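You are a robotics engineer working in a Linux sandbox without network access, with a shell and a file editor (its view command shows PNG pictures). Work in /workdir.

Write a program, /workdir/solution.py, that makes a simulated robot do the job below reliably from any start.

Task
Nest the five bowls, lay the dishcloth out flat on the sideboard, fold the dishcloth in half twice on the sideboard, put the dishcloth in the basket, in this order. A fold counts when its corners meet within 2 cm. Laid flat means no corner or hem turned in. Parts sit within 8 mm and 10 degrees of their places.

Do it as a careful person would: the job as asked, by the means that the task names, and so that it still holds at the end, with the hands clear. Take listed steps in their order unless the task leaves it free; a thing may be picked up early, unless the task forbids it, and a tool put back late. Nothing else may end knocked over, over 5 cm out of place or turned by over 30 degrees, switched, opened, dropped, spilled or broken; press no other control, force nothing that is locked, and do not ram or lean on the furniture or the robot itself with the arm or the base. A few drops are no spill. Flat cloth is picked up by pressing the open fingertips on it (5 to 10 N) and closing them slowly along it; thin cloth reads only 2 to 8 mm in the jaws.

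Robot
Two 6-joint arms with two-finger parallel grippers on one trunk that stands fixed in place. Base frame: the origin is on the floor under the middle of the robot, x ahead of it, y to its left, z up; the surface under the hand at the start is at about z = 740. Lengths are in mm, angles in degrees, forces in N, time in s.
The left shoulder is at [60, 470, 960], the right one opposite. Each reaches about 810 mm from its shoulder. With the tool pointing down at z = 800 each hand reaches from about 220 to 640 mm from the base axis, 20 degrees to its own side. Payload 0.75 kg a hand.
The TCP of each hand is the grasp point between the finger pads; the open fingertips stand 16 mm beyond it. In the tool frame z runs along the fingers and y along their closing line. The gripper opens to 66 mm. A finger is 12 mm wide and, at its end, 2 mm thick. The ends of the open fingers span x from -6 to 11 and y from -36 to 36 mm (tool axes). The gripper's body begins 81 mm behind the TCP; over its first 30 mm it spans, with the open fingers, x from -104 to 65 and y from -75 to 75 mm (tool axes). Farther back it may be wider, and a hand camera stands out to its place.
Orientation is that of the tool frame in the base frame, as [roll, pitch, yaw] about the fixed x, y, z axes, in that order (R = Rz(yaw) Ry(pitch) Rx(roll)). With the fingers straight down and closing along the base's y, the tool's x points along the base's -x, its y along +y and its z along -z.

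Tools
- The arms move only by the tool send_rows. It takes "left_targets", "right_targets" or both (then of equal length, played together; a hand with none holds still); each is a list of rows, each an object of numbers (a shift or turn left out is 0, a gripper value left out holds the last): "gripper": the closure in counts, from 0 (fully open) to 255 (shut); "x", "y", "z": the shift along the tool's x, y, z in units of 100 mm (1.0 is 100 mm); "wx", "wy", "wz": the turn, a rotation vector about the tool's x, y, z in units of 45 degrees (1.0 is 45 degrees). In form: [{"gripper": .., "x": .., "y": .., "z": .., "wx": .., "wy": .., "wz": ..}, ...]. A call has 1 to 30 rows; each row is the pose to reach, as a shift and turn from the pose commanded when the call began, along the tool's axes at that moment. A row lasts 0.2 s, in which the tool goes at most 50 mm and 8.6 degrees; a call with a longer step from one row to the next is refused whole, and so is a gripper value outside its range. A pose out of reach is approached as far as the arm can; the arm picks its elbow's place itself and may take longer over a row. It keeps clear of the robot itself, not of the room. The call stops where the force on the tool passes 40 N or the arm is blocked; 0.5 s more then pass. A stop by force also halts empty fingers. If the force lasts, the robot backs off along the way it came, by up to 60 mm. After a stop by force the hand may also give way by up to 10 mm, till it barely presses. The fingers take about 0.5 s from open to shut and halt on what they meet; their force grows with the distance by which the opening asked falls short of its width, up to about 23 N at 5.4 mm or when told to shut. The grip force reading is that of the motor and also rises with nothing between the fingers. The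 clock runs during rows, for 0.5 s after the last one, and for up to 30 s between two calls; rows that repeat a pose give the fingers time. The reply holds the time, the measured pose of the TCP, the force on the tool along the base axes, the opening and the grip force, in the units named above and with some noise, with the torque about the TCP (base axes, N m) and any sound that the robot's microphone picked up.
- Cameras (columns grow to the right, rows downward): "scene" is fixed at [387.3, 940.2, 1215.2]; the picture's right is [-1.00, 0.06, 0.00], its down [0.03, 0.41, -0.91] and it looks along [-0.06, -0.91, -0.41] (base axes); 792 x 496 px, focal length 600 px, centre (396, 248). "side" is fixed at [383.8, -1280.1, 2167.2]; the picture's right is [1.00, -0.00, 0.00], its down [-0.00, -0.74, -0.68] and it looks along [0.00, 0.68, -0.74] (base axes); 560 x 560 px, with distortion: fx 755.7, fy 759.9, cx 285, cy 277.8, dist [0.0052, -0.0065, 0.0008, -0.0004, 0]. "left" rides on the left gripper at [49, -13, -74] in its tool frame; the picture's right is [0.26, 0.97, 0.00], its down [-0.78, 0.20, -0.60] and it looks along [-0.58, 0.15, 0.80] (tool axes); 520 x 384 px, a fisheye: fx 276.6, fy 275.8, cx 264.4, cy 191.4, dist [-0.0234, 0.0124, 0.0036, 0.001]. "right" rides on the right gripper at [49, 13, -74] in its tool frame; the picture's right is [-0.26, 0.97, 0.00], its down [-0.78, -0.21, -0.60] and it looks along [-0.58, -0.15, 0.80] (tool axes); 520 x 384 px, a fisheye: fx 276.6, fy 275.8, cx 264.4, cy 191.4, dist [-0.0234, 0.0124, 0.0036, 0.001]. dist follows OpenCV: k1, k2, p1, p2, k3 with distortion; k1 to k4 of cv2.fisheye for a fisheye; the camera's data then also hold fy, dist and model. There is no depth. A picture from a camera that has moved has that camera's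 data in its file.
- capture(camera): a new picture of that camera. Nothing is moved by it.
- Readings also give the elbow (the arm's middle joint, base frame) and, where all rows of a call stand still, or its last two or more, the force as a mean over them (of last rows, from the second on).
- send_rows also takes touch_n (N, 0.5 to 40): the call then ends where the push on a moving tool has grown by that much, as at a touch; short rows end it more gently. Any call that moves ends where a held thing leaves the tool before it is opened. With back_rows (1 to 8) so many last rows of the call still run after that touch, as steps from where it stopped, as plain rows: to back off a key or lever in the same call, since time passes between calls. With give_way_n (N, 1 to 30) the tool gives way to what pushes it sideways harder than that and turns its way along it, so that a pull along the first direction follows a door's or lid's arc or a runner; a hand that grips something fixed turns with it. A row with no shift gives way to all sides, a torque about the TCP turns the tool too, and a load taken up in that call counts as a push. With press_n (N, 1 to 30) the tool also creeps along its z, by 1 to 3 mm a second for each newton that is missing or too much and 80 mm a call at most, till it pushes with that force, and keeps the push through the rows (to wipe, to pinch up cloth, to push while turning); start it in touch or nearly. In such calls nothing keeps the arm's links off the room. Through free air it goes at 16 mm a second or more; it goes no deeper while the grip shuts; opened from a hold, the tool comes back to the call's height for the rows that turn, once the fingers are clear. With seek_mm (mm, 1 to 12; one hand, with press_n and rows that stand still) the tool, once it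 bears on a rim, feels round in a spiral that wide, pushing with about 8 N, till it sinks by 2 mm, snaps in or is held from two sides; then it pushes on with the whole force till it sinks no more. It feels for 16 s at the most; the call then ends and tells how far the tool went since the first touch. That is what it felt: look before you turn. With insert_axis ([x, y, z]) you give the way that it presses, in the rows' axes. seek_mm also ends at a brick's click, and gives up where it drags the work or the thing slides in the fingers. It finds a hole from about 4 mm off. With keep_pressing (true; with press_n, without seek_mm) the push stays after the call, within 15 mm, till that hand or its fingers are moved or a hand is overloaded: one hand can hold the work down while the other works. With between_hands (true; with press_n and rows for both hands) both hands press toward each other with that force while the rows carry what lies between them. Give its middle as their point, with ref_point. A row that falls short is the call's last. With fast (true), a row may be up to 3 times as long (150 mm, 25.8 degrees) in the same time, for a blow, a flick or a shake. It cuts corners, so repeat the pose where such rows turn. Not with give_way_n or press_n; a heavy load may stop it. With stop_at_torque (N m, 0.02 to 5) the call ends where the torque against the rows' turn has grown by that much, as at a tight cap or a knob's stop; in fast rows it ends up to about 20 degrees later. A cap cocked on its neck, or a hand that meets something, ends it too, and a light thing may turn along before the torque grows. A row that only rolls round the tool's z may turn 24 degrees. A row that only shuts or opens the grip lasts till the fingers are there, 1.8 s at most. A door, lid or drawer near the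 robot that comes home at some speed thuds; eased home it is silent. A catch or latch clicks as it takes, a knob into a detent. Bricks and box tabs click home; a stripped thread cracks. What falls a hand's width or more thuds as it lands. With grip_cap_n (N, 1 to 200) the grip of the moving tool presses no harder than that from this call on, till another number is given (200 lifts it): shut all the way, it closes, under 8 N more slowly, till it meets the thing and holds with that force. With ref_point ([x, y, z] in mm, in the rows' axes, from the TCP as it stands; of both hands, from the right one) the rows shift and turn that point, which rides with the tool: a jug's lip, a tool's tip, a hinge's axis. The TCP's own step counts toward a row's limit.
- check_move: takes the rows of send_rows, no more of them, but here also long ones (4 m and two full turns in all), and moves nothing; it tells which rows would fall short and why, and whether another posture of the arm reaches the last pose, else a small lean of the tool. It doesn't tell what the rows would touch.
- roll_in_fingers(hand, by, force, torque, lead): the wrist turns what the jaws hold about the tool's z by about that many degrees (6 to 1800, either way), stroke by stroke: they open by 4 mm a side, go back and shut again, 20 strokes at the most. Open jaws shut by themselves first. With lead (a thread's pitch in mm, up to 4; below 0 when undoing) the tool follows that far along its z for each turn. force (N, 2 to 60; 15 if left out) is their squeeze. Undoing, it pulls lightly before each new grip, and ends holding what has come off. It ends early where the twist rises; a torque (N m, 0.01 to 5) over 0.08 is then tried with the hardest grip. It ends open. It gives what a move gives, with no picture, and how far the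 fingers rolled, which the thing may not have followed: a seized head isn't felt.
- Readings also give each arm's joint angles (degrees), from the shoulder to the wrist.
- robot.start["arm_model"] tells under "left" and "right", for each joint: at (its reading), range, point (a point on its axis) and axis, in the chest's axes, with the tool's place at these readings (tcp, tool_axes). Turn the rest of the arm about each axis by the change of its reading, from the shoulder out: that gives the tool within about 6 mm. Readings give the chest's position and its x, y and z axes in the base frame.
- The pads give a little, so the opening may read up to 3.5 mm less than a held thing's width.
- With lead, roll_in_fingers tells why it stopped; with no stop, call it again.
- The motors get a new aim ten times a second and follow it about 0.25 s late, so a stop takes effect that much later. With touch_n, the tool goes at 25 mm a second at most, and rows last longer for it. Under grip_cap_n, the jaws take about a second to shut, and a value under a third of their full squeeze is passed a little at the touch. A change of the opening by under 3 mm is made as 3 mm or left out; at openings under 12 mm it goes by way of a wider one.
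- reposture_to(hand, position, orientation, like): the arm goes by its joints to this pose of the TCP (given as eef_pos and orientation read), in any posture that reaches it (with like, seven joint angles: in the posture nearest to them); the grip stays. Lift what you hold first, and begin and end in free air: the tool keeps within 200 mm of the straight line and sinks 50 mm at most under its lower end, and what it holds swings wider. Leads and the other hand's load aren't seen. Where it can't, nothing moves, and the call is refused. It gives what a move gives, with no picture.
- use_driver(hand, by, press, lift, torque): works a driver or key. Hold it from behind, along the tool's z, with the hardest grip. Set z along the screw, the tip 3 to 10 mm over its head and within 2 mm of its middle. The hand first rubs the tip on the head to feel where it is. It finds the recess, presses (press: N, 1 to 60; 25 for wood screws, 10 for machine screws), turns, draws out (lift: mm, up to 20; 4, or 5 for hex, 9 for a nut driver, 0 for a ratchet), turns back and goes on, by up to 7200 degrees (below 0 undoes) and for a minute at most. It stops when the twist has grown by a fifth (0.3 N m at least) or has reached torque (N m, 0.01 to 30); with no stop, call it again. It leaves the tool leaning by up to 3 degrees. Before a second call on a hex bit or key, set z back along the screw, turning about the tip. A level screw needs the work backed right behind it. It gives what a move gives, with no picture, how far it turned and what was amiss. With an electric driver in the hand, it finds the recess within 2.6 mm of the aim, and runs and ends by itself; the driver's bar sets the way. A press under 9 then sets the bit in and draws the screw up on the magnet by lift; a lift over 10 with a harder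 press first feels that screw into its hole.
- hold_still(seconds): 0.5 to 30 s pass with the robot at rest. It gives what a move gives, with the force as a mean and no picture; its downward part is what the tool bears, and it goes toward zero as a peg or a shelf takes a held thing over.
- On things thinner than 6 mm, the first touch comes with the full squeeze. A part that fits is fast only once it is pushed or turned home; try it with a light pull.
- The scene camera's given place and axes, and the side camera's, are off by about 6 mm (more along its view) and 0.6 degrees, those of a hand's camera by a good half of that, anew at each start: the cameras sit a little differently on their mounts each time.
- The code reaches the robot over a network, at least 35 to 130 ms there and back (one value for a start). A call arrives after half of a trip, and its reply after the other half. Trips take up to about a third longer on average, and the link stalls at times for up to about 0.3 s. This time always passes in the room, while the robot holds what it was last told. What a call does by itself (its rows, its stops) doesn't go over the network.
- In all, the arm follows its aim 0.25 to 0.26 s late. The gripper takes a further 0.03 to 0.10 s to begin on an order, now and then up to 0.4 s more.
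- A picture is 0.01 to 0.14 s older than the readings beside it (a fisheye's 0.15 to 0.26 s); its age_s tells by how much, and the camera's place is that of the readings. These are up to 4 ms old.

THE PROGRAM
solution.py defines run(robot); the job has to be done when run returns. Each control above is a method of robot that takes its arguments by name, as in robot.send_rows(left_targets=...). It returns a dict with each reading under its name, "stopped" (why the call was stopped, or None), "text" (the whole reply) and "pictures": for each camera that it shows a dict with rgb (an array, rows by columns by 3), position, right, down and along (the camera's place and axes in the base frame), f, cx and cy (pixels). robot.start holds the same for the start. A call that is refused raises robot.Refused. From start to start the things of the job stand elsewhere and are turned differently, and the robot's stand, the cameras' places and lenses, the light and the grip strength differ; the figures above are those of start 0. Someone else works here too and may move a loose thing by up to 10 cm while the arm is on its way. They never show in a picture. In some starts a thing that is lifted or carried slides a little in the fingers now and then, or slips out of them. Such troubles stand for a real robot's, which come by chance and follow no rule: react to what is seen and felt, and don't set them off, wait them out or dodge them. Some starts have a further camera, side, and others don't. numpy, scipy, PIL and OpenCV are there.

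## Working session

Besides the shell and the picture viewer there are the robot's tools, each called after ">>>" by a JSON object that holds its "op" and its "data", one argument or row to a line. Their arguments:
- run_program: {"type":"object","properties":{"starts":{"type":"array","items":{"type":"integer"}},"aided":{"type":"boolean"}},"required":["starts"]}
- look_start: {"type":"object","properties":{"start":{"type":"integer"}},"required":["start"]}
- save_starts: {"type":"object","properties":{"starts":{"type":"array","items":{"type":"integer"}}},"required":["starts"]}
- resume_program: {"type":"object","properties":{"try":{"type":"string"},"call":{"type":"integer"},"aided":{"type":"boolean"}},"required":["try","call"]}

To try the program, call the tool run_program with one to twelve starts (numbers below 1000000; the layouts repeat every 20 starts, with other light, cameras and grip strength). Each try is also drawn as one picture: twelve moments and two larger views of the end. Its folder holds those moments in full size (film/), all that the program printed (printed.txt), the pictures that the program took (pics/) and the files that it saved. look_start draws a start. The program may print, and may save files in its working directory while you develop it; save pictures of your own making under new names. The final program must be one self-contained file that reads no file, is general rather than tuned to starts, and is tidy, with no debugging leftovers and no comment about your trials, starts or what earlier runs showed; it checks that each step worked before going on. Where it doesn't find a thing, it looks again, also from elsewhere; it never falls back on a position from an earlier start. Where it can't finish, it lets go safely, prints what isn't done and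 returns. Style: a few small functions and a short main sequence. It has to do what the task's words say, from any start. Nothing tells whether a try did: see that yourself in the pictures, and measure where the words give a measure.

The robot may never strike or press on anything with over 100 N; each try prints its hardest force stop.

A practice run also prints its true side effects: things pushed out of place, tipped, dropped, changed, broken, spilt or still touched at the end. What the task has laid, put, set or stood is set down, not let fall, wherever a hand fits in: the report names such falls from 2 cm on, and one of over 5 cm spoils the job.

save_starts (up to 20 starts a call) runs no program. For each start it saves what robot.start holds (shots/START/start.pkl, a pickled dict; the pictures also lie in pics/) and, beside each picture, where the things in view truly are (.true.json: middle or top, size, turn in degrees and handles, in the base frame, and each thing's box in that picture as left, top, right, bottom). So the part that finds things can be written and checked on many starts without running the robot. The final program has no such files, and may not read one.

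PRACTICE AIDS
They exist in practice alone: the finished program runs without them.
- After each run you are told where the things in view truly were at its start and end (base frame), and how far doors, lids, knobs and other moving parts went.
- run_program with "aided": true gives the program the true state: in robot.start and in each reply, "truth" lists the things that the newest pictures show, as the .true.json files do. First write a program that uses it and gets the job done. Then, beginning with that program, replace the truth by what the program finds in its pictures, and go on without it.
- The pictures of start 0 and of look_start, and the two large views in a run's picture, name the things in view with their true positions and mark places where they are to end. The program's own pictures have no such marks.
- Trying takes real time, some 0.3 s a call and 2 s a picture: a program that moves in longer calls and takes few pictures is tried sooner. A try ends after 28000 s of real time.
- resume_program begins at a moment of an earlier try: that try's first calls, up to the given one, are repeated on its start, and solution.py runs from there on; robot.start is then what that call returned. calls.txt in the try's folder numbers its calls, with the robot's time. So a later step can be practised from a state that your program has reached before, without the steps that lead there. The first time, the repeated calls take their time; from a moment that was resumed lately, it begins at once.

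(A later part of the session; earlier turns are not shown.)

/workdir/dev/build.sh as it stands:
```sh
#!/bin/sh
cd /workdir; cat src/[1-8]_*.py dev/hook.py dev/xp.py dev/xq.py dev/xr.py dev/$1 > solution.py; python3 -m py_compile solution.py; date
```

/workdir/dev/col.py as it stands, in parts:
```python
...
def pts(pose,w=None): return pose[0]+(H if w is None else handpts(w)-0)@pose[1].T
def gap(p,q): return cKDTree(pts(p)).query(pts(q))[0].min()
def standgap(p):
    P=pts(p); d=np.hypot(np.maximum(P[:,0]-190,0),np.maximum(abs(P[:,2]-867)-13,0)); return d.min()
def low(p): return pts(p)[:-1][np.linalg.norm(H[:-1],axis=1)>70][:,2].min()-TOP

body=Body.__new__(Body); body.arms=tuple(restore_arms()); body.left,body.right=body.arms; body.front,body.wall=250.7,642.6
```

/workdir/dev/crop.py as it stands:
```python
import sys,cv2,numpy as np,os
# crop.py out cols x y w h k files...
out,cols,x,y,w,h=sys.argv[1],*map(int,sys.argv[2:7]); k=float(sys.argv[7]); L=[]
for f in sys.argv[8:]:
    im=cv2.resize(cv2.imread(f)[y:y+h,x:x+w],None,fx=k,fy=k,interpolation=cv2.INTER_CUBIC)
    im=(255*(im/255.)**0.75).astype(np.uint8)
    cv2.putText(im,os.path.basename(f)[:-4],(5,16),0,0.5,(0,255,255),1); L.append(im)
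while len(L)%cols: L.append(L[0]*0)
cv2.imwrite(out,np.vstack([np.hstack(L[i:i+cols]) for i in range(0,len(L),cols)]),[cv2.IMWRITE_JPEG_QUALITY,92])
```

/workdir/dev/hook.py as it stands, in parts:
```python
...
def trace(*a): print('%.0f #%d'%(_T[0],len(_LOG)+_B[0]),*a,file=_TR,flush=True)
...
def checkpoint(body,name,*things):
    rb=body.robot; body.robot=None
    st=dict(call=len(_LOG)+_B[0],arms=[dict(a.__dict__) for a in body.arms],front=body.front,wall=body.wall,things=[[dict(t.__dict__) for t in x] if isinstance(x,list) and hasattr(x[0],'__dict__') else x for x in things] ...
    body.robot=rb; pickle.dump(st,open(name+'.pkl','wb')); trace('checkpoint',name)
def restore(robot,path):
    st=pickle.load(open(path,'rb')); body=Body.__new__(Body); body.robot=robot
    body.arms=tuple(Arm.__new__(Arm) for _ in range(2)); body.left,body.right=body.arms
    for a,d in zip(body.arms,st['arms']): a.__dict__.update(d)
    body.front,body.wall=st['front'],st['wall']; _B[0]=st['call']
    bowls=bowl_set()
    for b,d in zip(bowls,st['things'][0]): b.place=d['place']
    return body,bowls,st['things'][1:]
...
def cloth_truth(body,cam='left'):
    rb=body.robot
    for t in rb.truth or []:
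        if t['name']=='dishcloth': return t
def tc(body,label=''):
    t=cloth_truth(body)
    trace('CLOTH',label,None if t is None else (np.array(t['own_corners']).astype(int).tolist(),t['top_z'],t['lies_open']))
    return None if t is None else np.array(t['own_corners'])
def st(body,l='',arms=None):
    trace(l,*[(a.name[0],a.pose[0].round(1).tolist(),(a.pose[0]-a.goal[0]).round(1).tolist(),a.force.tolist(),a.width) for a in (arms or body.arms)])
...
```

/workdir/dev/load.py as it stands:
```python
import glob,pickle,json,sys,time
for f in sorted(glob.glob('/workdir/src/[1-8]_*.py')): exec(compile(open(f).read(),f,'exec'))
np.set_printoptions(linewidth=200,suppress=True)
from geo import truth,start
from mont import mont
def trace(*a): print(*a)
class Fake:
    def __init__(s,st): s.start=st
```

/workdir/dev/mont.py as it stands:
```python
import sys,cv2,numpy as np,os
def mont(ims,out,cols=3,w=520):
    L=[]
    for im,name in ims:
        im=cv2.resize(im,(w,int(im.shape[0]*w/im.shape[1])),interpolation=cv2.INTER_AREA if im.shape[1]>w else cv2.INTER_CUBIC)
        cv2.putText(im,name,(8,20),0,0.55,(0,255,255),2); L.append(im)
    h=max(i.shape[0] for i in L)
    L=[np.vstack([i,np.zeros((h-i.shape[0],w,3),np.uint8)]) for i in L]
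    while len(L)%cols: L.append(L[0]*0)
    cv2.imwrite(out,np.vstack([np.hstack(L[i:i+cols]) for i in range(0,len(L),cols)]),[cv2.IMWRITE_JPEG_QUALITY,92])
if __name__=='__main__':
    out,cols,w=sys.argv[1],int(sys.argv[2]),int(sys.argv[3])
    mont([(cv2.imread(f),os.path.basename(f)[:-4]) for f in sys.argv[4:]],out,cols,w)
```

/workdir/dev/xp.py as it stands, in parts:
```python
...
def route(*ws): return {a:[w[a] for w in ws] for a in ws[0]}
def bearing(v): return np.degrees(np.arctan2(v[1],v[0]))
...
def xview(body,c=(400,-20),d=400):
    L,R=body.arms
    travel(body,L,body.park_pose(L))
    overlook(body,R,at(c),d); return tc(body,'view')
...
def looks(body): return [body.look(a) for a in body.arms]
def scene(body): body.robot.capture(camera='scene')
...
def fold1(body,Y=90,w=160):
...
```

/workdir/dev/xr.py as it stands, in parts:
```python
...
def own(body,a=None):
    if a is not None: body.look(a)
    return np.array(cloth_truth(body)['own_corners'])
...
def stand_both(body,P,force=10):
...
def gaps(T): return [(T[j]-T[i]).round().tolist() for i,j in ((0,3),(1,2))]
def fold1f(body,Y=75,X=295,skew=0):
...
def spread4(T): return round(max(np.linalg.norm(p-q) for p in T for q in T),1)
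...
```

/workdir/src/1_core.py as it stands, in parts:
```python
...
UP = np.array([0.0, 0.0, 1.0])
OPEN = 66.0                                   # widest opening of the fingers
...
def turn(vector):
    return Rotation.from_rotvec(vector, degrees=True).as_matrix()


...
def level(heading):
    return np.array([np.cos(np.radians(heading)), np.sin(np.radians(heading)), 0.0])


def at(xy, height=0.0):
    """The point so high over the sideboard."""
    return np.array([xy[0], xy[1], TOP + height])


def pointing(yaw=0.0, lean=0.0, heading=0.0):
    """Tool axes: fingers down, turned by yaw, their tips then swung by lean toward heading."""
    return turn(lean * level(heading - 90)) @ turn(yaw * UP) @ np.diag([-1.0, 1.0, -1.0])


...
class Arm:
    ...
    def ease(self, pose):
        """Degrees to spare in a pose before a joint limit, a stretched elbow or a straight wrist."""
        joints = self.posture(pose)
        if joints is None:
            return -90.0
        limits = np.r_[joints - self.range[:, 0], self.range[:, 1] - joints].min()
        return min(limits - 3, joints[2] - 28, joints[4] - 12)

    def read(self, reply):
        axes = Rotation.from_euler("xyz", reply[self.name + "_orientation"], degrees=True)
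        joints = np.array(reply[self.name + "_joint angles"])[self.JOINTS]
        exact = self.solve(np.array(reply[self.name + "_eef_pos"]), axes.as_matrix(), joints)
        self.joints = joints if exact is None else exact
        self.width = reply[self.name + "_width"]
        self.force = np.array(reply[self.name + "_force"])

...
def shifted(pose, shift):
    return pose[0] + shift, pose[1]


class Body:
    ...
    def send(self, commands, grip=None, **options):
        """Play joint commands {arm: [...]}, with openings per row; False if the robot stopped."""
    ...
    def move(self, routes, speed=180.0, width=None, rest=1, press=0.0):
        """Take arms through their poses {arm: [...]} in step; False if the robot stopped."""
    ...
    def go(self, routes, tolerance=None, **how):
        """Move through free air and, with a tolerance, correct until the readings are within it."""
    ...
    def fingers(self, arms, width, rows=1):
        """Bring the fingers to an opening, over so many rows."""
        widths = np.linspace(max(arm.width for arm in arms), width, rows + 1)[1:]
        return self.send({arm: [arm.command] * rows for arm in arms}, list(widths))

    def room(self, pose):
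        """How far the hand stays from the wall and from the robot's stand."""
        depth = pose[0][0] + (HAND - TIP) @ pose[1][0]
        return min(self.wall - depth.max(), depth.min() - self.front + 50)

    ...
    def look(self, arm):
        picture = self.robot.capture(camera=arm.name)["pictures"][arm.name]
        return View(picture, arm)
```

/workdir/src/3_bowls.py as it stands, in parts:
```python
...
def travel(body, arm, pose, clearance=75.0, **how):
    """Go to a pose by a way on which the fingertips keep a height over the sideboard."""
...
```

View /workdir/v/a.jpg

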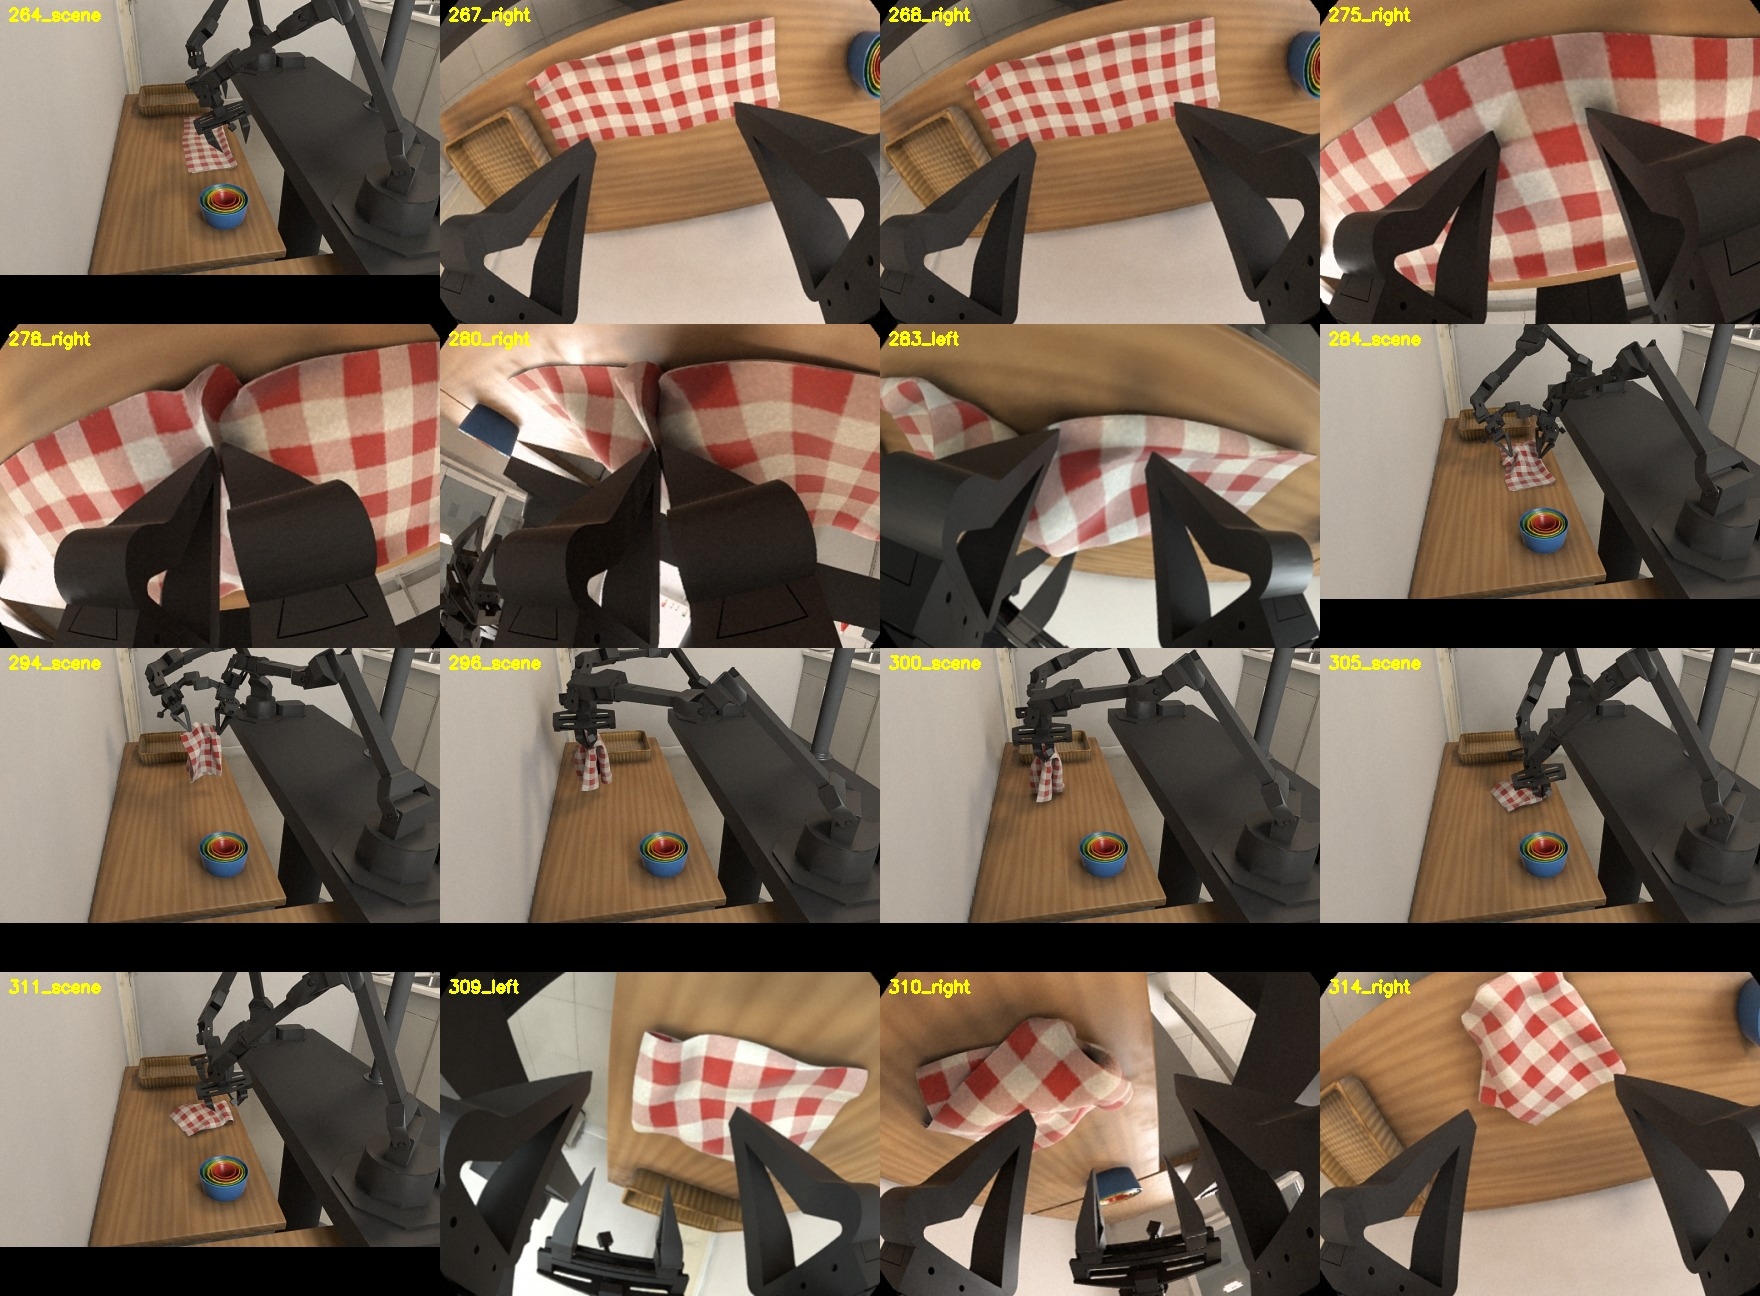

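```bash
cd /workdir && r=runs/043_start18; ls $r/pics/*.png | tail -18 | xargs -n1 basename | tr '\n' ' '; rm -f v/a.jpg; python3 dev/crop.py v/b.jpg 3 100 80 340 260 1.5 $r/pics/284_scene.png $r/pics/292_scene.png $r/pics/294_scene.png; python3 dev/mont.py v/a.jpg 3 520 $r/pics/28[5-9]_left.png $r/pics/29[0-9]_left.png $r/pics/29[0-9]_right.png $r/pics/30[0-4]_left.png $r/pics/30[0-4]_right.png
```

```text
280_right.png 283_left.png 284_scene.png 289_left.png 291_left.png 292_scene.png 294_scene.png 296_scene.png 297_left.png 298_right.png 300_scene.png 303_left.png 304_right.png 305_scene.png 309_left.png 310_right.png 311_scene.png 314_right.png 
```

View /workdir/v/a.jpg

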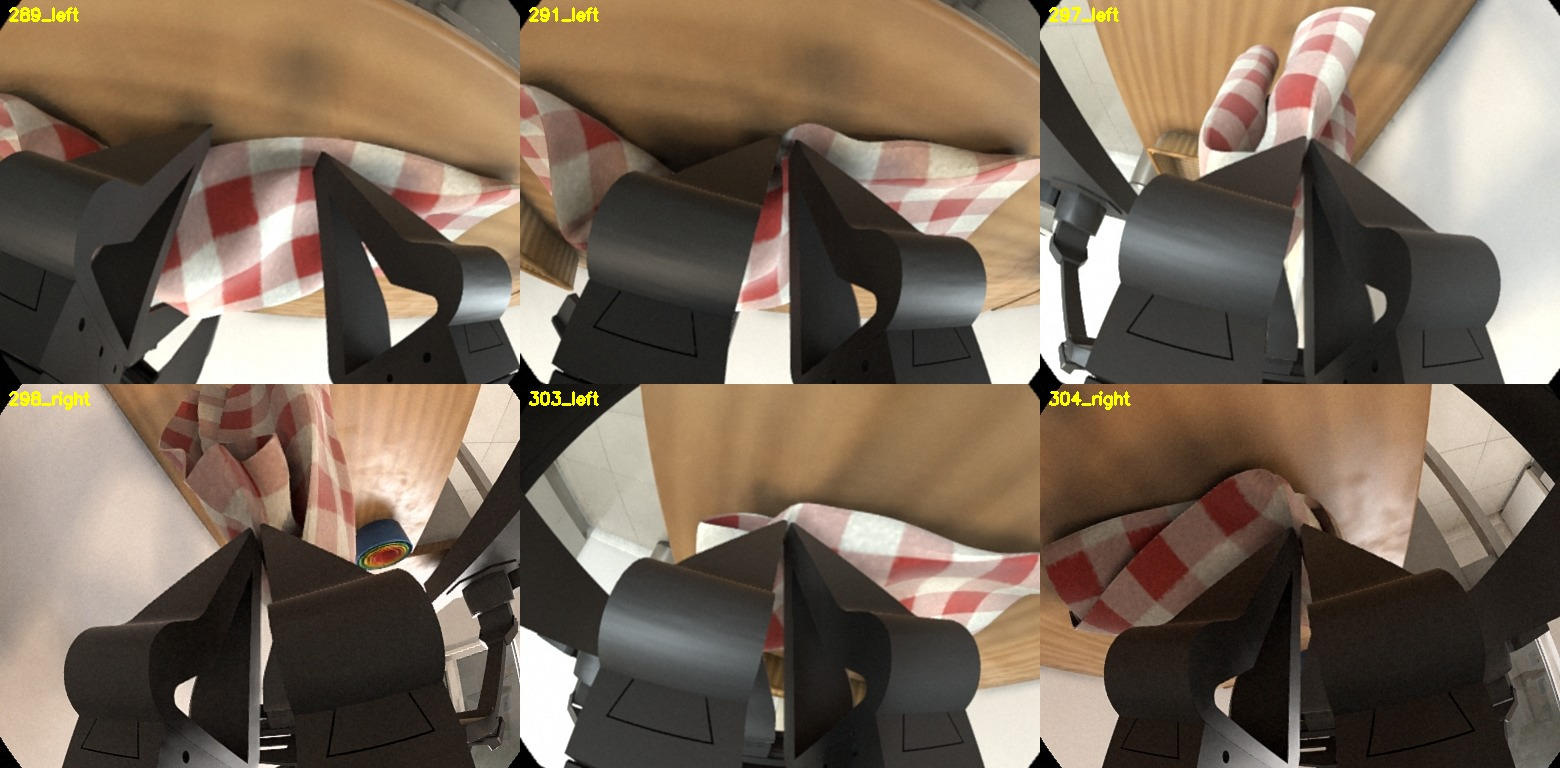

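View /workdir/v/b.jpg

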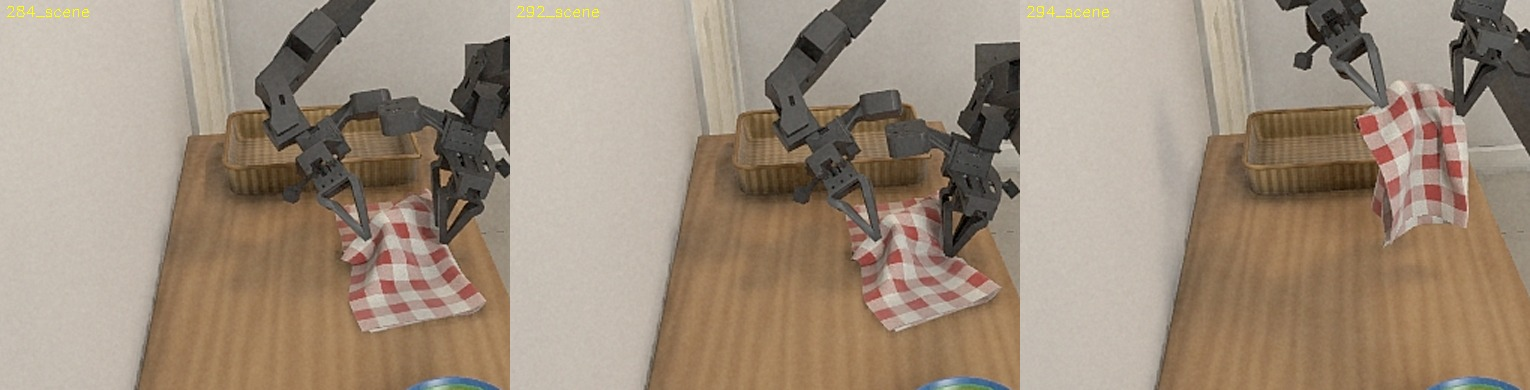

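```bash
cd /workdir
cat > dev/c5.py <<'E'
from col import *
L,R=body.arms
for rot in (0,10):
 for xn in (335,350):
  for yc in (65,):
   n=level(rot); near=at((xn,yc)); far=near+94*n; best=[]
   for fl in (0,180):
    for ll in (5,0,-5,-10):
      Q=far+4*UP,pointing(rot+fl,ll,rot); e=L.ease(Q)
      if e<2: continue
      tr=cKDTree(pts(Q,41))
      for fr in (0,180):
        for lr in (25,30,35,40):
          P=near+7*UP,pointing(rot+fr,lr,rot)
          best.append((round(tr.query(pts(P,41))[0].min()),'L',fl,ll,round(e),'R',fr,lr,round(R.ease(P)),round(standgap(P)),round(low(P))))
   print(rot,xn,yc); [print('  ',b) for b in sorted([b for b in best if b[0]>12 and b[8]>2 and b[9]>5],key=lambda b:-min(b[0],b[9],b[10]))[:5]]
E
cd dev && python3 c5.py
```

```text
0 335 65
   (26, 'L', 0, -5, 9, 'R', 0, 30, 7, 23, 41)
   (28, 'L', 0, -10, 6, 'R', 0, 30, 7, 23, 41)
   (19, 'L', 0, -10, 6, 'R', 0, 25, 7, 39, 49)
   (18, 'L', 0, 0, 13, 'R', 0, 30, 7, 23, 41)
   (17, 'L', 0, -5, 9, 'R', 0, 25, 7, 39, 49)
0 350 65
   (26, 'L', 0, -5, 7, 'R', 0, 30, 6, 36, 41)
   (30, 'L', 0, 0, 10, 'R', 0, 35, 6, 19, 33)
   (35, 'L', 0, -5, 7, 'R', 0, 35, 6, 19, 33)
   (18, 'L', 0, 0, 10, 'R', 0, 30, 6, 36, 41)
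   (17, 'L', 0, -5, 7, 'R', 0, 25, 6, 53, 49)
10 335 65
   (26, 'L', 0, -5, 13, 'R', 0, 30, 11, 25, 41)
   (28, 'L', 0, -10, 10, 'R', 0, 30, 11, 25, 41)
   (19, 'L', 0, -10, 10, 'R', 0, 25, 10, 40, 49)
   (18, 'L', 0, 0, 15, 'R', 0, 30, 11, 25, 41)
   (17, 'L', 0, -5, 13, 'R', 0, 25, 10, 40, 49)
10 350 65
   (28, 'L', 0, -10, 7, 'R', 0, 30, 10, 37, 41)
   (26, 'L', 0, -5, 11, 'R', 0, 30, 10, 37, 41)
   (30, 'L', 0, 0, 13, 'R', 0, 35, 11, 20, 33)
   (35, 'L', 0, -5, 11, 'R', 0, 35, 11, 20, 33)
   (38, 'L', 0, -10, 7, 'R', 0, 35, 11, 20, 33)
```

```bash
cd /workdir && cat >> dev/xr.py <<'E'
def shut_on(body,G,force,step=3.2,rep=2):
    arms=list(G)
    for k in range(4):
        ws=[w for w in np.arange(max(a.width for a in arms)-step,12,-step) for _ in range(rep)]+[0,0,0]
        if body.send({a:[a.command]*len(ws) for a in arms},ws): break
        body.move({a:[G[a]] for a in arms},press=force,rest=0)
    st(body,'shut',arms)
def take_middle2(body,force=5):
    L,R=arms=body.arms
    T=own(body,R); C=np.array(cloth_truth(body)['corners']); C=C[np.argsort(C[:,0])[:2]]
    n=bearing((T[0]+T[3]-T[1]-T[2]))-90; m=T.mean(0); crease=m-level(n)*((m-C.mean(0))@level(n)); trace('strip',n,m,crease)
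    P={L:(at(m-level(n)*21,5),pointing(n,-5,n)),R:(at(crease+level(n)*20,5+5.5*np.sin(np.radians(32))),pointing(n,32,n))}
    travel(body,R,shifted(P[R],np.array([0,-120,50.])),clearance=60,width=41)
    travel(body,L,shifted(P[L],25*UP),clearance=60,width=41)
    body.go({R:[shifted(P[R],25*UP)]},speed=80); looks(body); scene(body)
    stand_both(body,P,force); T0=own(body,L); body.look(R)
    shut_on(body,{a:a.goal for a in arms},force); T=own(body,L); body.look(R); trace('moved',(T-T0).round().tolist()); scene(body)
    return n,P
def lay3(body,n,P,X=315,Y=20):
    L,R=arms=body.arms
    c0=(P[L][0]+P[R][0])/2; w=np.linalg.norm((P[R][0]-P[L][0])[:2])/2+1; trace('w',w)
    def pair(c,h,ang,f=1,roll=0):
        d=w*level(ang)[:2]; spin=turn([0,roll,0])
        return {L:(at(c+d,h),spin@pointing(ang,-5-15*f,ang)),R:(at(c-d,h),spin@pointing(ang,32-6*f,ang))}
    def turned(f,h): return pair(c0[:2]+f*(np.array([430,Y])-c0[:2]),h,n+f*(90-n),f)
    up={a:shifted(p,np.array([25.,0,0])) for a,p in turned(0,190).items()}
    body.go(route(turned(0,20),up),speed=70,rest=3); trace(gaps(tc(body,'lifted'))); scene(body)
    def both(x,h,roll=0): return pair(np.array([x,Y]),h,90,1,roll)
    body.go(route(turned(0.33,195),turned(0.66,195),turned(1,195),both(X+205,186)),speed=70,rest=6); T=tc(body,'hang'); st(body); scene(body); looks(body)
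    body.go(route(both(X+200,170),both(X+165,150)),speed=60,rest=2); tc(body,'base'); scene(body)
    body.go(route(both(X+85,85)),speed=60,rest=0); tc(body,'mid')
    body.go(route(both(X+20,28,5),both(X,14,10)),speed=60,rest=2); trace(spread4(tc(body,'low'))); st(body); looks(body); scene(body)
    body.fingers(arms,24)
    body.go({a:[shifted(a.goal,np.array([-8,20*a.side,55]))] for a in arms},speed=60,rest=2); body.fingers(arms,OPEN); looks(body); scene(body)
    trace(spread4(tc(body,'released')))
E
cat > dev/m24.py <<'E'
def main(robot):
    body,BOWLS,_=restore(robot,'/workdir/runs/036_start18/flat.pkl')
    fold1f(body,58,340,-11)
    xview(body,(400,30),330); trace(cloth_truth(body)['corners'])
    checkpoint(body,'fold1',BOWLS)
    n,P=take_middle2(body)
    checkpoint(body,'taken',BOWLS,n,P[body.left],P[body.right])
    lay3(body,n,P)
    xview(body,(390,0),260); trace(cloth_truth(body)['corners'])
    checkpoint(body,'fold2',BOWLS)
E
sh dev/build.sh m24.py
```

```text
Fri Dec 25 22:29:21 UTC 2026
```

>>> {"op": "resume_program", "data": {
  "try": "036_start18",
  "call": 199,
  "aided": true
}}

```text
start 18: the program ran to its end; ended at 366 s after 53 calls; force stops 0; side effects: dish cloth is still touched; picture: runs/044_start18/film.png
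truly, at the start (base frame, mm): blue prep bowl middle [361.0, 168.0, 765.0], turned -100.0 degrees; green prep bowl middle [542.0, 362.0, 763.0], turned -95.0 degrees; yellow prep bowl middle [396.0, 384.0, 761.0], turned -90.0 degrees; orange prep bowl middle [585.0, 124.0, 759.0], turned -90.0 degrees; red prep bowl middle [557.0, 233.0, 757.0], turned -62.0 degrees; dishcloth middle [417.0, -27.0, 753.0], its own corners [[337.0, 77.0, 741.0], [332.0, -116.0, 741.0], [520.0, -131.0, 751.0], [513.0, 61.0, 741.0]], 40% lying open; sideboard top [448.0, -30.0, 740.0], turned 90.0 degrees; cloth basket top [440.0, -355.0, 744.0], turned -90.0 degrees; basket middle [440.0, -355.0, 762.0], turned -90.0 degrees
truly, at the end (base frame, mm): blue prep bowl middle [361.0, 317.0, 765.0], turned -99.0 degrees; green prep bowl middle [361.0, 319.0, 767.0], turned -89.0 degrees; yellow prep bowl middle [359.0, 320.0, 769.0], turned -88.0 degrees; orange prep bowl middle [357.0, 318.0, 771.0], turned -164.0 degrees; red prep bowl middle [358.0, 317.0, 773.0], turned -56.0 degrees; dishcloth middle [389.0, 54.0, 744.0], its own corners [[444.0, 225.0, 741.0], [424.0, -119.0, 741.0], [476.0, -85.0, 741.0], [460.0, 209.0, 742.0]], 50% lying open; sideboard top [448.0, -30.0, 740.0], turned 90.0 degrees; cloth basket top [440.0, -357.0, 744.0], turned -90.0 degrees; basket middle [440.0, -357.0, 762.0], turned -90.0 degrees
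:] + trail[-1:] * rest, press)
                  ~~~~~~~~~~~~~~~~~~^^^^^^^^^^^^^^^^^^^^^^^^^^^^^^^^^^^^^^
  File "solution.py", line 167, in commands_along
    raise Unfinished(f"the {self.name} hand cannot reach {pose[0].round()}")
<run_path>.Unfinished: the left hand cannot reach [451.  52. 904.]
```

```bash
cd /workdir && r=runs/044_start18; cat $r/trace.txt | cut -c1-220 | grep -v "CLOTH \(mid\|base\)" | tail -n +12; rm -f v/a.jpg; python3 dev/mont.py v/a.jpg 4 440 $(ls $r/pics/*.png | tail -21 | head -16 | tail -12) $(ls $r/pics/*scene.png | tail -1) $(ls $r/pics/*left.png | tail -1) $(ls $r/pics/*right.png | tail -2)
```

```text
323 #217 [[7.0, 2.0, 2.0], [9.0, 4.0, 2.0]]
323 #217  ('l', [341.7, 215.4, 754.6], [1.7, -1.8, 2.6], [-6.4, 3.2, 2.5], 2.2) ('r', [341.1, -99.0, 752.8], [1.1, 2.2, 0.8], [-5.4, -5.2, 3.6], 2.4)
327 #226 CLOTH released ([[452, 229, 741], [440, -130, 741], [450, -126, 743], [458, 231, 743]], 758.0, 0.53)
327 #226 [[6.0, 2.0, 2.0], [10.0, 4.0, 2.0]]
336 #229 CLOTH view ([[452, 229, 741], [440, -130, 741], [450, -126, 743], [458, 231, 743]], 758.0, 0.53)
336 #229 [[321.0, 225.0, 751.0], [320.0, -125.0, 743.0], [450.0, -126.0, 743.0], [458.0, 231.0, 743.0]]
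336 #229 checkpoint fold1
336 #230 strip -1.6000247151477254 [450.  51. 742.] [320.62887482  54.61371858 742.        ]
352 #244 stand 0 [([0.4, -0.0, -0.1], [-8.2, 9.2, 8.0], np.float64(-0.08)), ([-0.4, -0.9, 0.0], [1.0, -0.1, 3.4], np.float64(0.0))]
361 #247 !! send_rows stopped in row 10 (left hand): the held thing left the tool; the commanded pose is now the measured one
365 #249 shut ('l', [428.1, 52.2, 749.3], [-0.9, 0.6, 1.8], [0.0, 0.5, 0.2], 2.2) ('r', [342.0, 57.9, 759.4], [1.4, 3.8, 9.0], [2.2, 9.4, -1.9], 2.3)
365 #251 moved [[0.0, -4.0, 0.0], [-16.0, 11.0, 0.0], [25.0, 41.0, -2.0], [12.0, -21.0, -1.0]]
365 #252 checkpoint taken
365 #252 w 45.21079313403057
365 #252 Traceback (most recent call last):
  File "solution.py", line 818, in run
    try: main(Tap(robot))
         ~~~~^^^^^^^^^^^^
  File "solution.py", line 1399, in main
    lay3(body,n,P)
    ~~~~^^^^^^^^^^
  File "solution.py", line 1383, in lay3
    body.go(route(turned(0,20),up),speed=70,rest=3); trace(gaps(tc(body,'lifted'))); scene(body)
    ~~~~~~~^^^^^^^^^^^^^^^^^^^^^^^^^^^^^^^^^^^^^^^^
  File "solution.py", line 247, in go
    if not self.move(routes, **how):
           ~~~~~~~~~^^^^^^^^^^^^^^^
  File "solution.py", line 237, in move
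    plans = {arm: arm.commands_along(trail[1:] + trail[-1:] * rest, press)
                  ~~~~~~~~~~~~~~~~~~^^^^^^^^^^^^^^^^^^^^^^^^^^^^^^^^^^^^^^
  File "solution.py", line 167, in commands_along
    raise Unfinished(f"the {self.name} hand cannot reach {pose[0].round()}")
<run_path>.Unfinished: the left hand cannot reach [451.  52. 904.]
```

View /workdir/v/a.jpg

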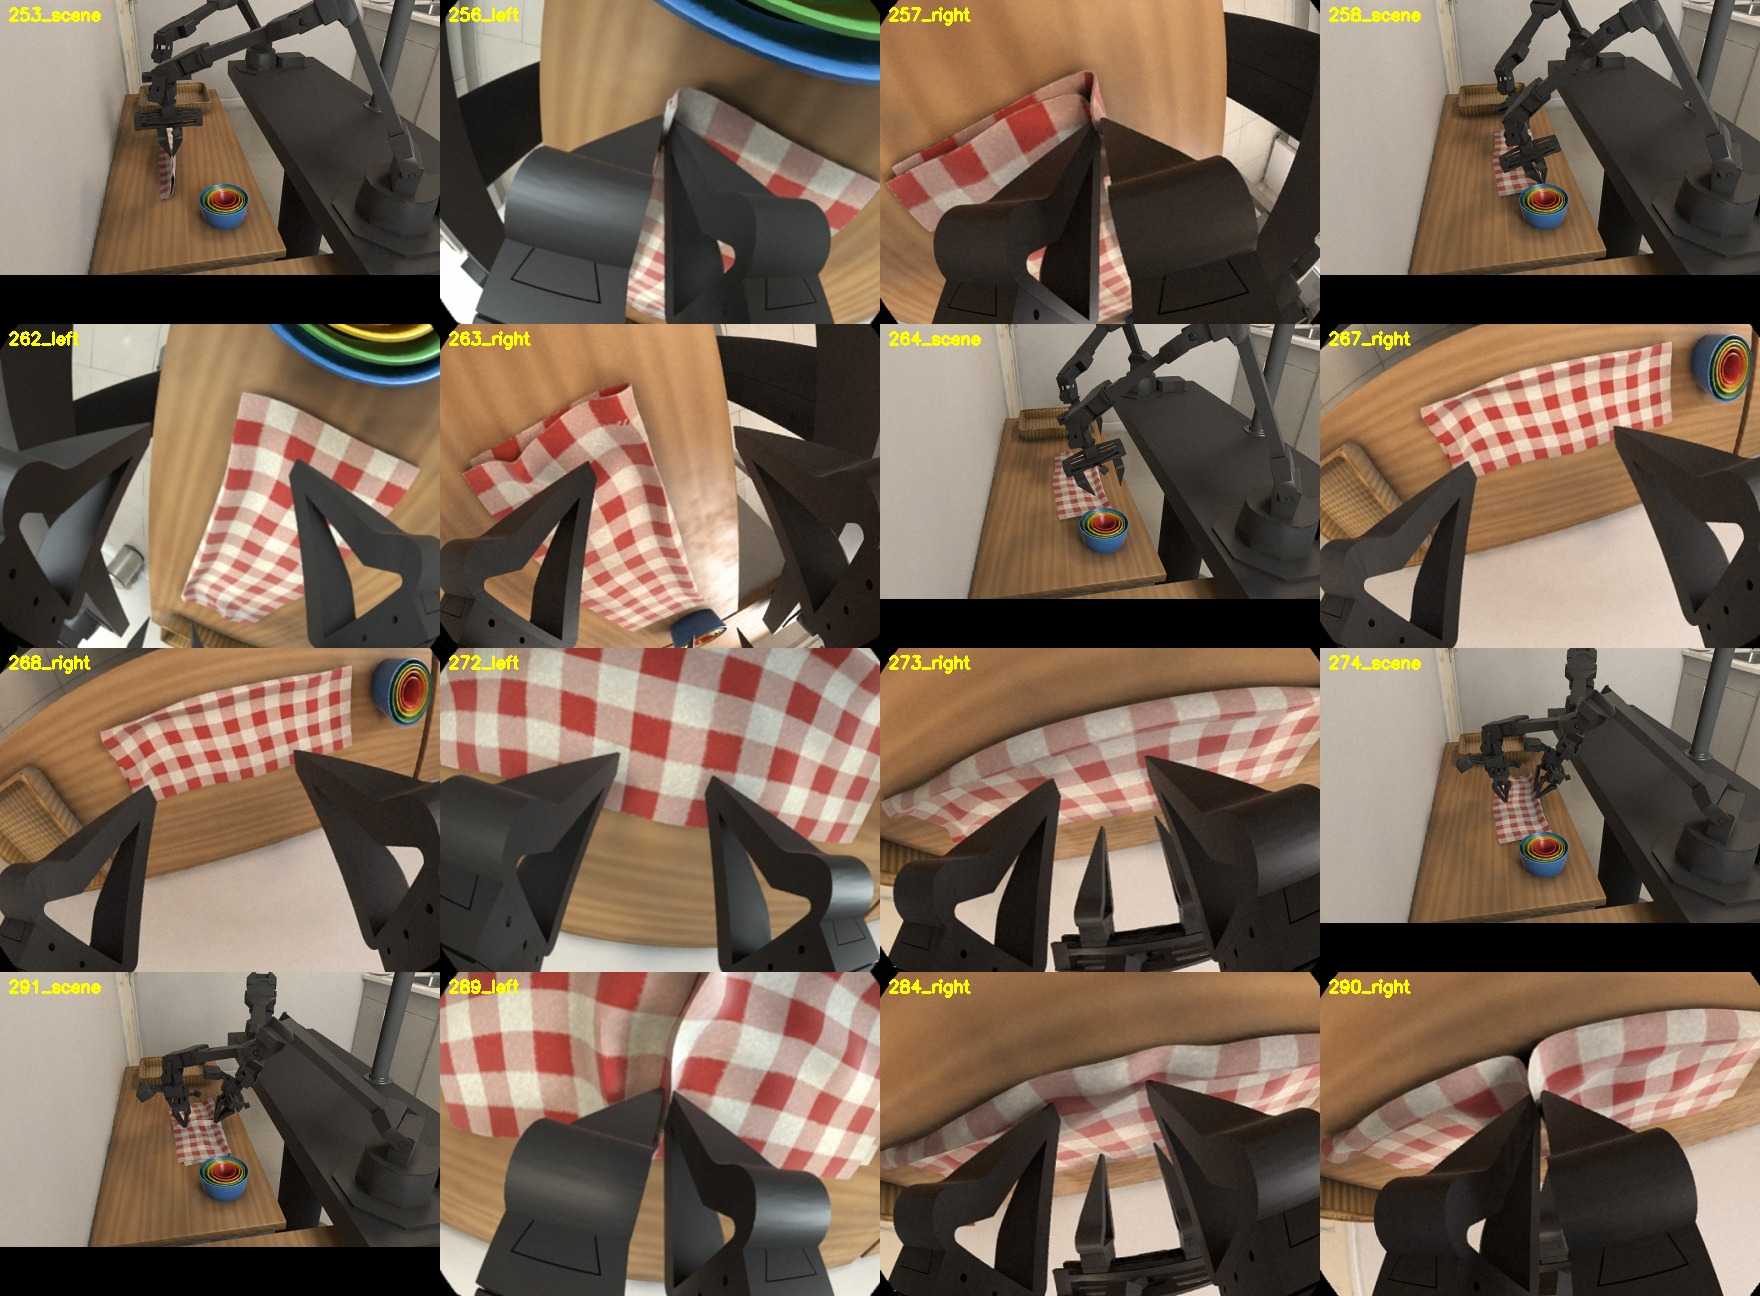

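```bash
cd /workdir && cat > dev/c6.py <<'E'
from col import *
L,R=body.arms
def pair(c,h,ang,ll,lr,roll=0,w=46):
    d=w*level(ang)[:2]; c=np.array(c,float); sp=turn(roll*level(ang))
    return (at(c+d,h),sp@pointing(ang,ll,ang)),(at(c-d,h),sp@pointing(ang,lr,ang))
def rep(*a):
    P,Q=pair(*a); print(a,'ease',round(L.ease(P)),round(R.ease(Q)),'gap',round(gap(P,Q)),'stand',round(standgap(Q)),'room',round(body.room(P)),round(body.room(Q)))
rep((385,55),5,0,-5,32)
for h in (100,190):
  for c in ((385,55),(375,50),(385,40)):
    for ang,ll,lr in ((0,-5,32),(0,5,42),(20,0,36),(20,5,42)): rep(c,h,ang,ll,lr)
for ang,ll,lr in ((45,-5,34),(45,0,36),(70,-12,28),(90,-18,24)):
  for c in ((385,45),(400,25)): rep(c,195,ang,ll,lr)
for x,h in ((520,186),(500,186),(400,85),(315,14),(300,14)):
  for Y,ll,lr in ((0,-22,22),(0,-27,27),(30,-15,30)): rep((x,Y),h,90,ll,lr)
E
cd dev && python3 c6.py
```

```text
((385, 55), 5, 0, -5, 32) ease 7 9 gap 26 stand 18 room 89 -12
((385, 55), 100, 0, -5, 32) ease 14 18 gap 26 stand 42 room 89 -12
((385, 55), 100, 0, 5, 42) ease 22 19 gap 33 stand 24 room 112 -40
((385, 55), 100, 20, 0, 36) ease 22 29 gap 31 stand 34 room 103 -25
((385, 55), 100, 20, 5, 42) ease 24 30 gap 33 stand 25 room 113 -40
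((375, 50), 100, 0, -5, 32) ease 15 20 gap 26 stand 34 room 99 -22
((375, 50), 100, 0, 5, 42) ease 22 20 gap 33 stand 15 room 122 -50
((375, 50), 100, 20, 0, 36) ease 23 30 gap 31 stand 26 room 113 -35
((375, 50), 100, 20, 5, 42) ease 24 30 gap 33 stand 15 room 123 -50
((385, 40), 100, 0, -5, 32) ease 9 22 gap 26 stand 42 room 89 -12
((385, 40), 100, 0, 5, 42) ease 19 22 gap 33 stand 24 room 112 -40
((385, 40), 100, 20, 0, 36) ease 19 30 gap 31 stand 34 room 103 -25
((385, 40), 100, 20, 5, 42) ease 21 28 gap 33 stand 25 room 113 -40
((385, 55), 190, 0, -5, 32) ease -2 21 gap 26 stand 98 room 89 -12
((385, 55), 190, 0, 5, 42) ease 19 25 gap 33 stand 82 room 112 -40
((385, 55), 190, 20, 0, 36) ease 20 36 gap 31 stand 91 room 103 -25
((385, 55), 190, 20, 5, 42) ease 24 37 gap 33 stand 81 room 113 -40
((375, 50), 190, 0, -5, 32) ease 2 25 gap 26 stand 92 room 99 -22
((375, 50), 190, 0, 5, 42) ease 20 26 gap 33 stand 76 room 122 -50
((375, 50), 190, 20, 0, 36) ease 21 37 gap 31 stand 85 room 113 -35
((375, 50), 190, 20, 5, 42) ease 25 39 gap 33 stand 75 room 123 -50
((385, 40), 190, 0, -5, 32) ease -90 27 gap 26 stand 98 room 89 -12
((385, 40), 190, 0, 5, 42) ease 11 28 gap 33 stand 82 room 112 -40
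((385, 40), 190, 20, 0, 36) ease 13 39 gap 31 stand 91 room 103 -25
((385, 40), 190, 20, 5, 42) ease 17 37 gap 33 stand 81 room 113 -40
((385, 45), 195, 45, -5, 34) ease 26 27 gap 30 stand 112 room 121 13
((400, 25), 195, 45, -5, 34) ease 12 25 gap 30 stand 122 room 106 28
((385, 45), 195, 45, 0, 36) ease 26 24 gap 31 stand 109 room 131 9
((400, 25), 195, 45, 0, 36) ease 11 22 gap 31 stand 120 room 116 24
((385, 45), 195, 70, -12, 28) ease 39 36 gap 22 stand 140 room 124 69
((400, 25), 195, 70, -12, 28) ease 33 36 gap 22 stand 150 room 134 84
((385, 45), 195, 90, -18, 24) ease 44 35 gap 17 stand 166 room 109 109
((400, 25), 195, 90, -18, 24) ease 42 37 gap 17 stand 178 room 124 124
((520, 0), 186, 90, -22, 22) ease 5 0 gap 18 stand 277 room 48 48
((520, 0), 186, 90, -27, 27) ease 14 11 gap 42 stand 275 room 48 48
((520, 30), 186, 90, -15, 30) ease 5 2 gap 28 stand 274 room 48 48
((500, 0), 186, 90, -22, 22) ease 17 14 gap 18 stand 259 room 68 68
((500, 0), 186, 90, -27, 27) ease 24 22 gap 42 stand 257 room 68 68
((500, 30), 186, 90, -15, 30) ease 17 15 gap 28 stand 255 room 68 68
((400, 0), 85, 90, -22, 22) ease 32 32 gap 18 stand 135 room 124 124
((400, 0), 85, 90, -27, 27) ease 30 31 gap 42 stand 135 room 124 124
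((400, 30), 85, 90, -15, 30) ease 34 30 gap 28 stand 135 room 124 124
((315, 0), 14, 90, -22, 22) ease 16 17 gap 18 stand 50 room 39 39
((315, 0), 14, 90, -27, 27) ease 12 13 gap 42 stand 50 room 39 39
((315, 30), 14, 90, -15, 30) ease 21 12 gap 28 stand 50 room 39 39
((300, 0), 14, 90, -22, 22) ease 14 15 gap 18 stand 35 room 24 24
((300, 0), 14, 90, -27, 27) ease 11 11 gap 42 stand 35 room 24 24
((300, 30), 14, 90, -15, 30) ease 19 11 gap 28 stand 35 room 24 24
```

```bash
cd /workdir && python3 - <<'E'
s=open('dev/xr.py').read()
old=s[s.index("def shut_on("):s.index("def take_middle2(")]
new='''def shut_on(body,arms,step=3.2,rep=2):
    held={a:(a.command,a.aim,a.lead) for a in arms}; wait=0
    for k in range(5):
        w0=max(a.width for a in arms)
        ws=[w0]*wait+[w for w in np.arange(w0-step,12,-step) for _ in range(rep)]+[0,0,0]
        done=body.send({a:[held[a][0]]*len(ws) for a in arms},ws)
        for a in arms: a.aim,a.lead=held[a][1:]
        if done: break
        wait=2; st(body,'stop',arms)
    st(body,'shut',arms)
'''
s=s.replace(old,new).replace("shut_on(body,{a:a.goal for a in arms},force)","shut_on(body,arms)")
old=s[s.index("def lay3("):s.index("    body.go(route(both(X+200,170),both(X+165,150)),speed=60,rest=2); tc(body,'base'); scene(body)\n    body.go(route(both(X+85,85)),speed=60,rest=0); tc(body,'mid')\n    body.go(route(both(X+20,28,5),both(X,14,10)),speed=60,rest=2); trace(spread4(tc(body,'low'))); st(body); looks(body); scene(body)\n    body.fingers(arms,24)\n    body.go({a:[shifted(a.goal,np.array([-8,20*a.side,55]))] for a in arms},speed=60,rest=2); body.fingers(arms,OPEN); looks(body); scene(body)\n    trace(spread4(tc(body,'released')))\n",s.index("def lay3("))]
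new='''def lay3(body,n,P,X=305,Y=0):
    L,R=arms=body.arms
    c0=(P[L][0]+P[R][0])[:2]/2; w=np.linalg.norm((P[R][0]-P[L][0])[:2])/2+1; trace('w',w)
    def pair(c,h,ang,ll=-25,lr=25,roll=0,more=2):
        d=(w+more)*level(ang)[:2]; spin=turn([0,roll,0]); c=np.array(c,float)
        return {L:(at(c+d,h),spin@pointing(ang,ll,ang)),R:(at(c-d,h),spin@pointing(ang,lr,ang))}
    body.go(route(pair(c0,20,n,-5,32,0,0),pair(c0,100,n,-3,34,0,0),pair(c0,190,n+15,0,36,0,0)),speed=70,rest=3); trace(gaps(tc(body,'lifted'))); scene(body)
    def both(x,h,roll=0): return pair((x,Y),h,90,roll=roll)
    body.go(route(pair((385,45),195,45,-5,34),pair((400,25),195,70,-15,28),both(X+205,186)),speed=70,rest=6); T=tc(body,'hang'); st(body); scene(body); looks(body)
'''
s=s.replace(old,new)
open('dev/xr.py','w').write(s)
E
cat > dev/m25.py <<'E'
def main(robot):
    body,BOWLS,_=restore(robot,'/workdir/runs/044_start18/fold1.pkl')
    n,P=take_middle2(body)
    checkpoint(body,'taken',BOWLS,n,P[body.left],P[body.right])
    lay3(body,n,P)
    xview(body,(390,0),260); trace(cloth_truth(body)['corners'])
    checkpoint(body,'fold2',BOWLS)
E
sh dev/build.sh m25.py
```

```text
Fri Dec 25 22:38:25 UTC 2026
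```

>>> {"op": "resume_program", "data": {
  "try": "044_start18",
  "call": 229,
  "aided": true
}}

```text
start 18: the program ran to its end; ended at 396 s after 42 calls; force stops 0; side effects: none; picture: runs/045_start18/film.png
truly, at the start (base frame, mm): blue prep bowl middle [361.0, 168.0, 765.0], turned -100.0 degrees; green prep bowl middle [542.0, 362.0, 763.0], turned -95.0 degrees; yellow prep bowl middle [396.0, 384.0, 761.0], turned -90.0 degrees; orange prep bowl middle [585.0, 124.0, 759.0], turned -90.0 degrees; red prep bowl middle [557.0, 233.0, 757.0], turned -62.0 degrees; dishcloth middle [417.0, -27.0, 753.0], its own corners [[337.0, 77.0, 741.0], [332.0, -116.0, 741.0], [520.0, -131.0, 751.0], [513.0, 61.0, 741.0]], 40% lying open; sideboard top [448.0, -30.0, 740.0], turned 90.0 degrees; cloth basket top [440.0, -355.0, 744.0], turned -90.0 degrees; basket middle [440.0, -355.0, 762.0], turned -90.0 degrees
truly, at the end (base frame, mm): blue prep bowl middle [361.0, 317.0, 765.0], turned -99.0 degrees; green prep bowl middle [361.0, 319.0, 767.0], turned -89.0 degrees; yellow prep bowl middle [359.0, 320.0, 769.0], turned -88.0 degrees; orange prep bowl middle [357.0, 318.0, 771.0], turned -164.0 degrees; red prep bowl middle [358.0, 317.0, 773.0], turned -56.0 degrees; dishcloth middle [380.0, -31.0, 752.0], its own corners [[444.0, -85.0, 744.0], [486.0, -49.0, 742.0], [451.0, 81.0, 741.0], [433.0, 27.0, 741.0]], 35% lying open; sideboard top [448.0, -30.0, 740.0], turned 90.0 degrees; cloth basket top [440.0, -357.0, 744.0], turned -90.0 degrees; basket middle [440.0, -357.0, 762.0], turned -90.0 degrees
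```

```bash
cd /workdir && r=runs/045_start18; cat $r/trace.txt | cut -c1-220 | grep -v "CLOTH \(mid\)"; rm -f v/a.jpg; python3 dev/mont.py v/a.jpg 4 440 $(ls $r/pics/*.png | tail -17 | grep -v "$(ls $r/pics/*scene.png | tail -1)")
```

```text
0 #230 strip -1.6000247151477254 [450.  51. 742.] [320.62887482  54.61371858 742.        ]
350 #242 stand 0 [([0.1, -1.4, -0.3], [-6.5, 7.1, 7.6], np.float64(0.03)), ([0.5, -0.5, -1.8], [-0.6, 2.1, 7.0], np.float64(-0.07))]
355 #245 !! send_rows stopped in row 12 (left hand): the held thing left the tool; the commanded pose is now the measured one
355 #245 stop ('l', [428.8, 49.2, 744.8], [-0.2, -2.4, -2.7], [5.8, -5.8, 4.3], 20.6) ('r', [342.6, 52.9, 746.1], [2.0, -1.1, -4.3], [0.7, -1.8, 2.1], 22.1)
363 #246 shut ('l', [428.5, 49.3, 745.2], [-0.5, -2.3, -2.3], [-0.1, 0.7, 1.3], 2.8) ('r', [342.5, 53.3, 746.6], [1.9, -0.7, -3.8], [0.2, -0.9, -0.4], 2.3)
363 #248 moved [[-3.0, -2.0, 0.0], [-8.0, 7.0, 0.0], [33.0, 44.0, -2.0], [10.0, -24.0, -2.0]]
363 #249 checkpoint taken
363 #249 w 45.21079313403057
368 #250 CLOTH lifted ([[342, 42, 741], [367, 20, 741], [492, 49, 807], [448, 52, 778]], 957.0, 0.16)
368 #250 [[106.0, 10.0, 37.0], [125.0, 29.0, 66.0]]
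374 #252 CLOTH hang ([[514, -75, 741], [507, -51, 741], [533, 86, 793], [531, 30, 780]], 955.0, 0.17)
374 #252  ('l', [510.9, 43.7, 943.5], [0.9, -3.5, 17.5], [-7.1, 4.3, -0.6], 2.6) ('r', [510.3, -47.3, 939.7], [0.3, -0.1, 13.7], [-10.9, -6.4, -2.5], 2.3)
376 #256 CLOTH base ([[512, -77, 741], [498, -64, 744], [485, 88, 750], [494, 34, 741]], 913.0, 0.16)
382 #259 CLOTH low ([[444, -85, 744], [484, -52, 742], [451, 80, 741], [433, 27, 741]], 781.0, 0.31)
382 #259 165.2
382 #259  ('l', [310.2, 39.9, 769.9], [5.2, -7.3, 15.9], [0.9, -1.5, 2.9], 2.8) ('r', [308.5, -43.1, 766.9], [3.5, 4.1, 12.9], [-1.2, -0.7, 2.0], 2.3)
387 #268 CLOTH released ([[444, -85, 744], [486, -49, 742], [451, 81, 741], [433, 27, 741]], 777.0, 0.35)
387 #268 166.2
396 #271 CLOTH view ([[444, -85, 744], [486, -49, 742], [451, 81, 741], [433, 27, 741]], 777.0, 0.35)
396 #271 [[298.0, 77.0, 759.0], [307.0, -76.0, 752.0], [461.0, -115.0, 742.0], [451.0, 81.0, 741.0]]
396 #271 checkpoint fold2
```

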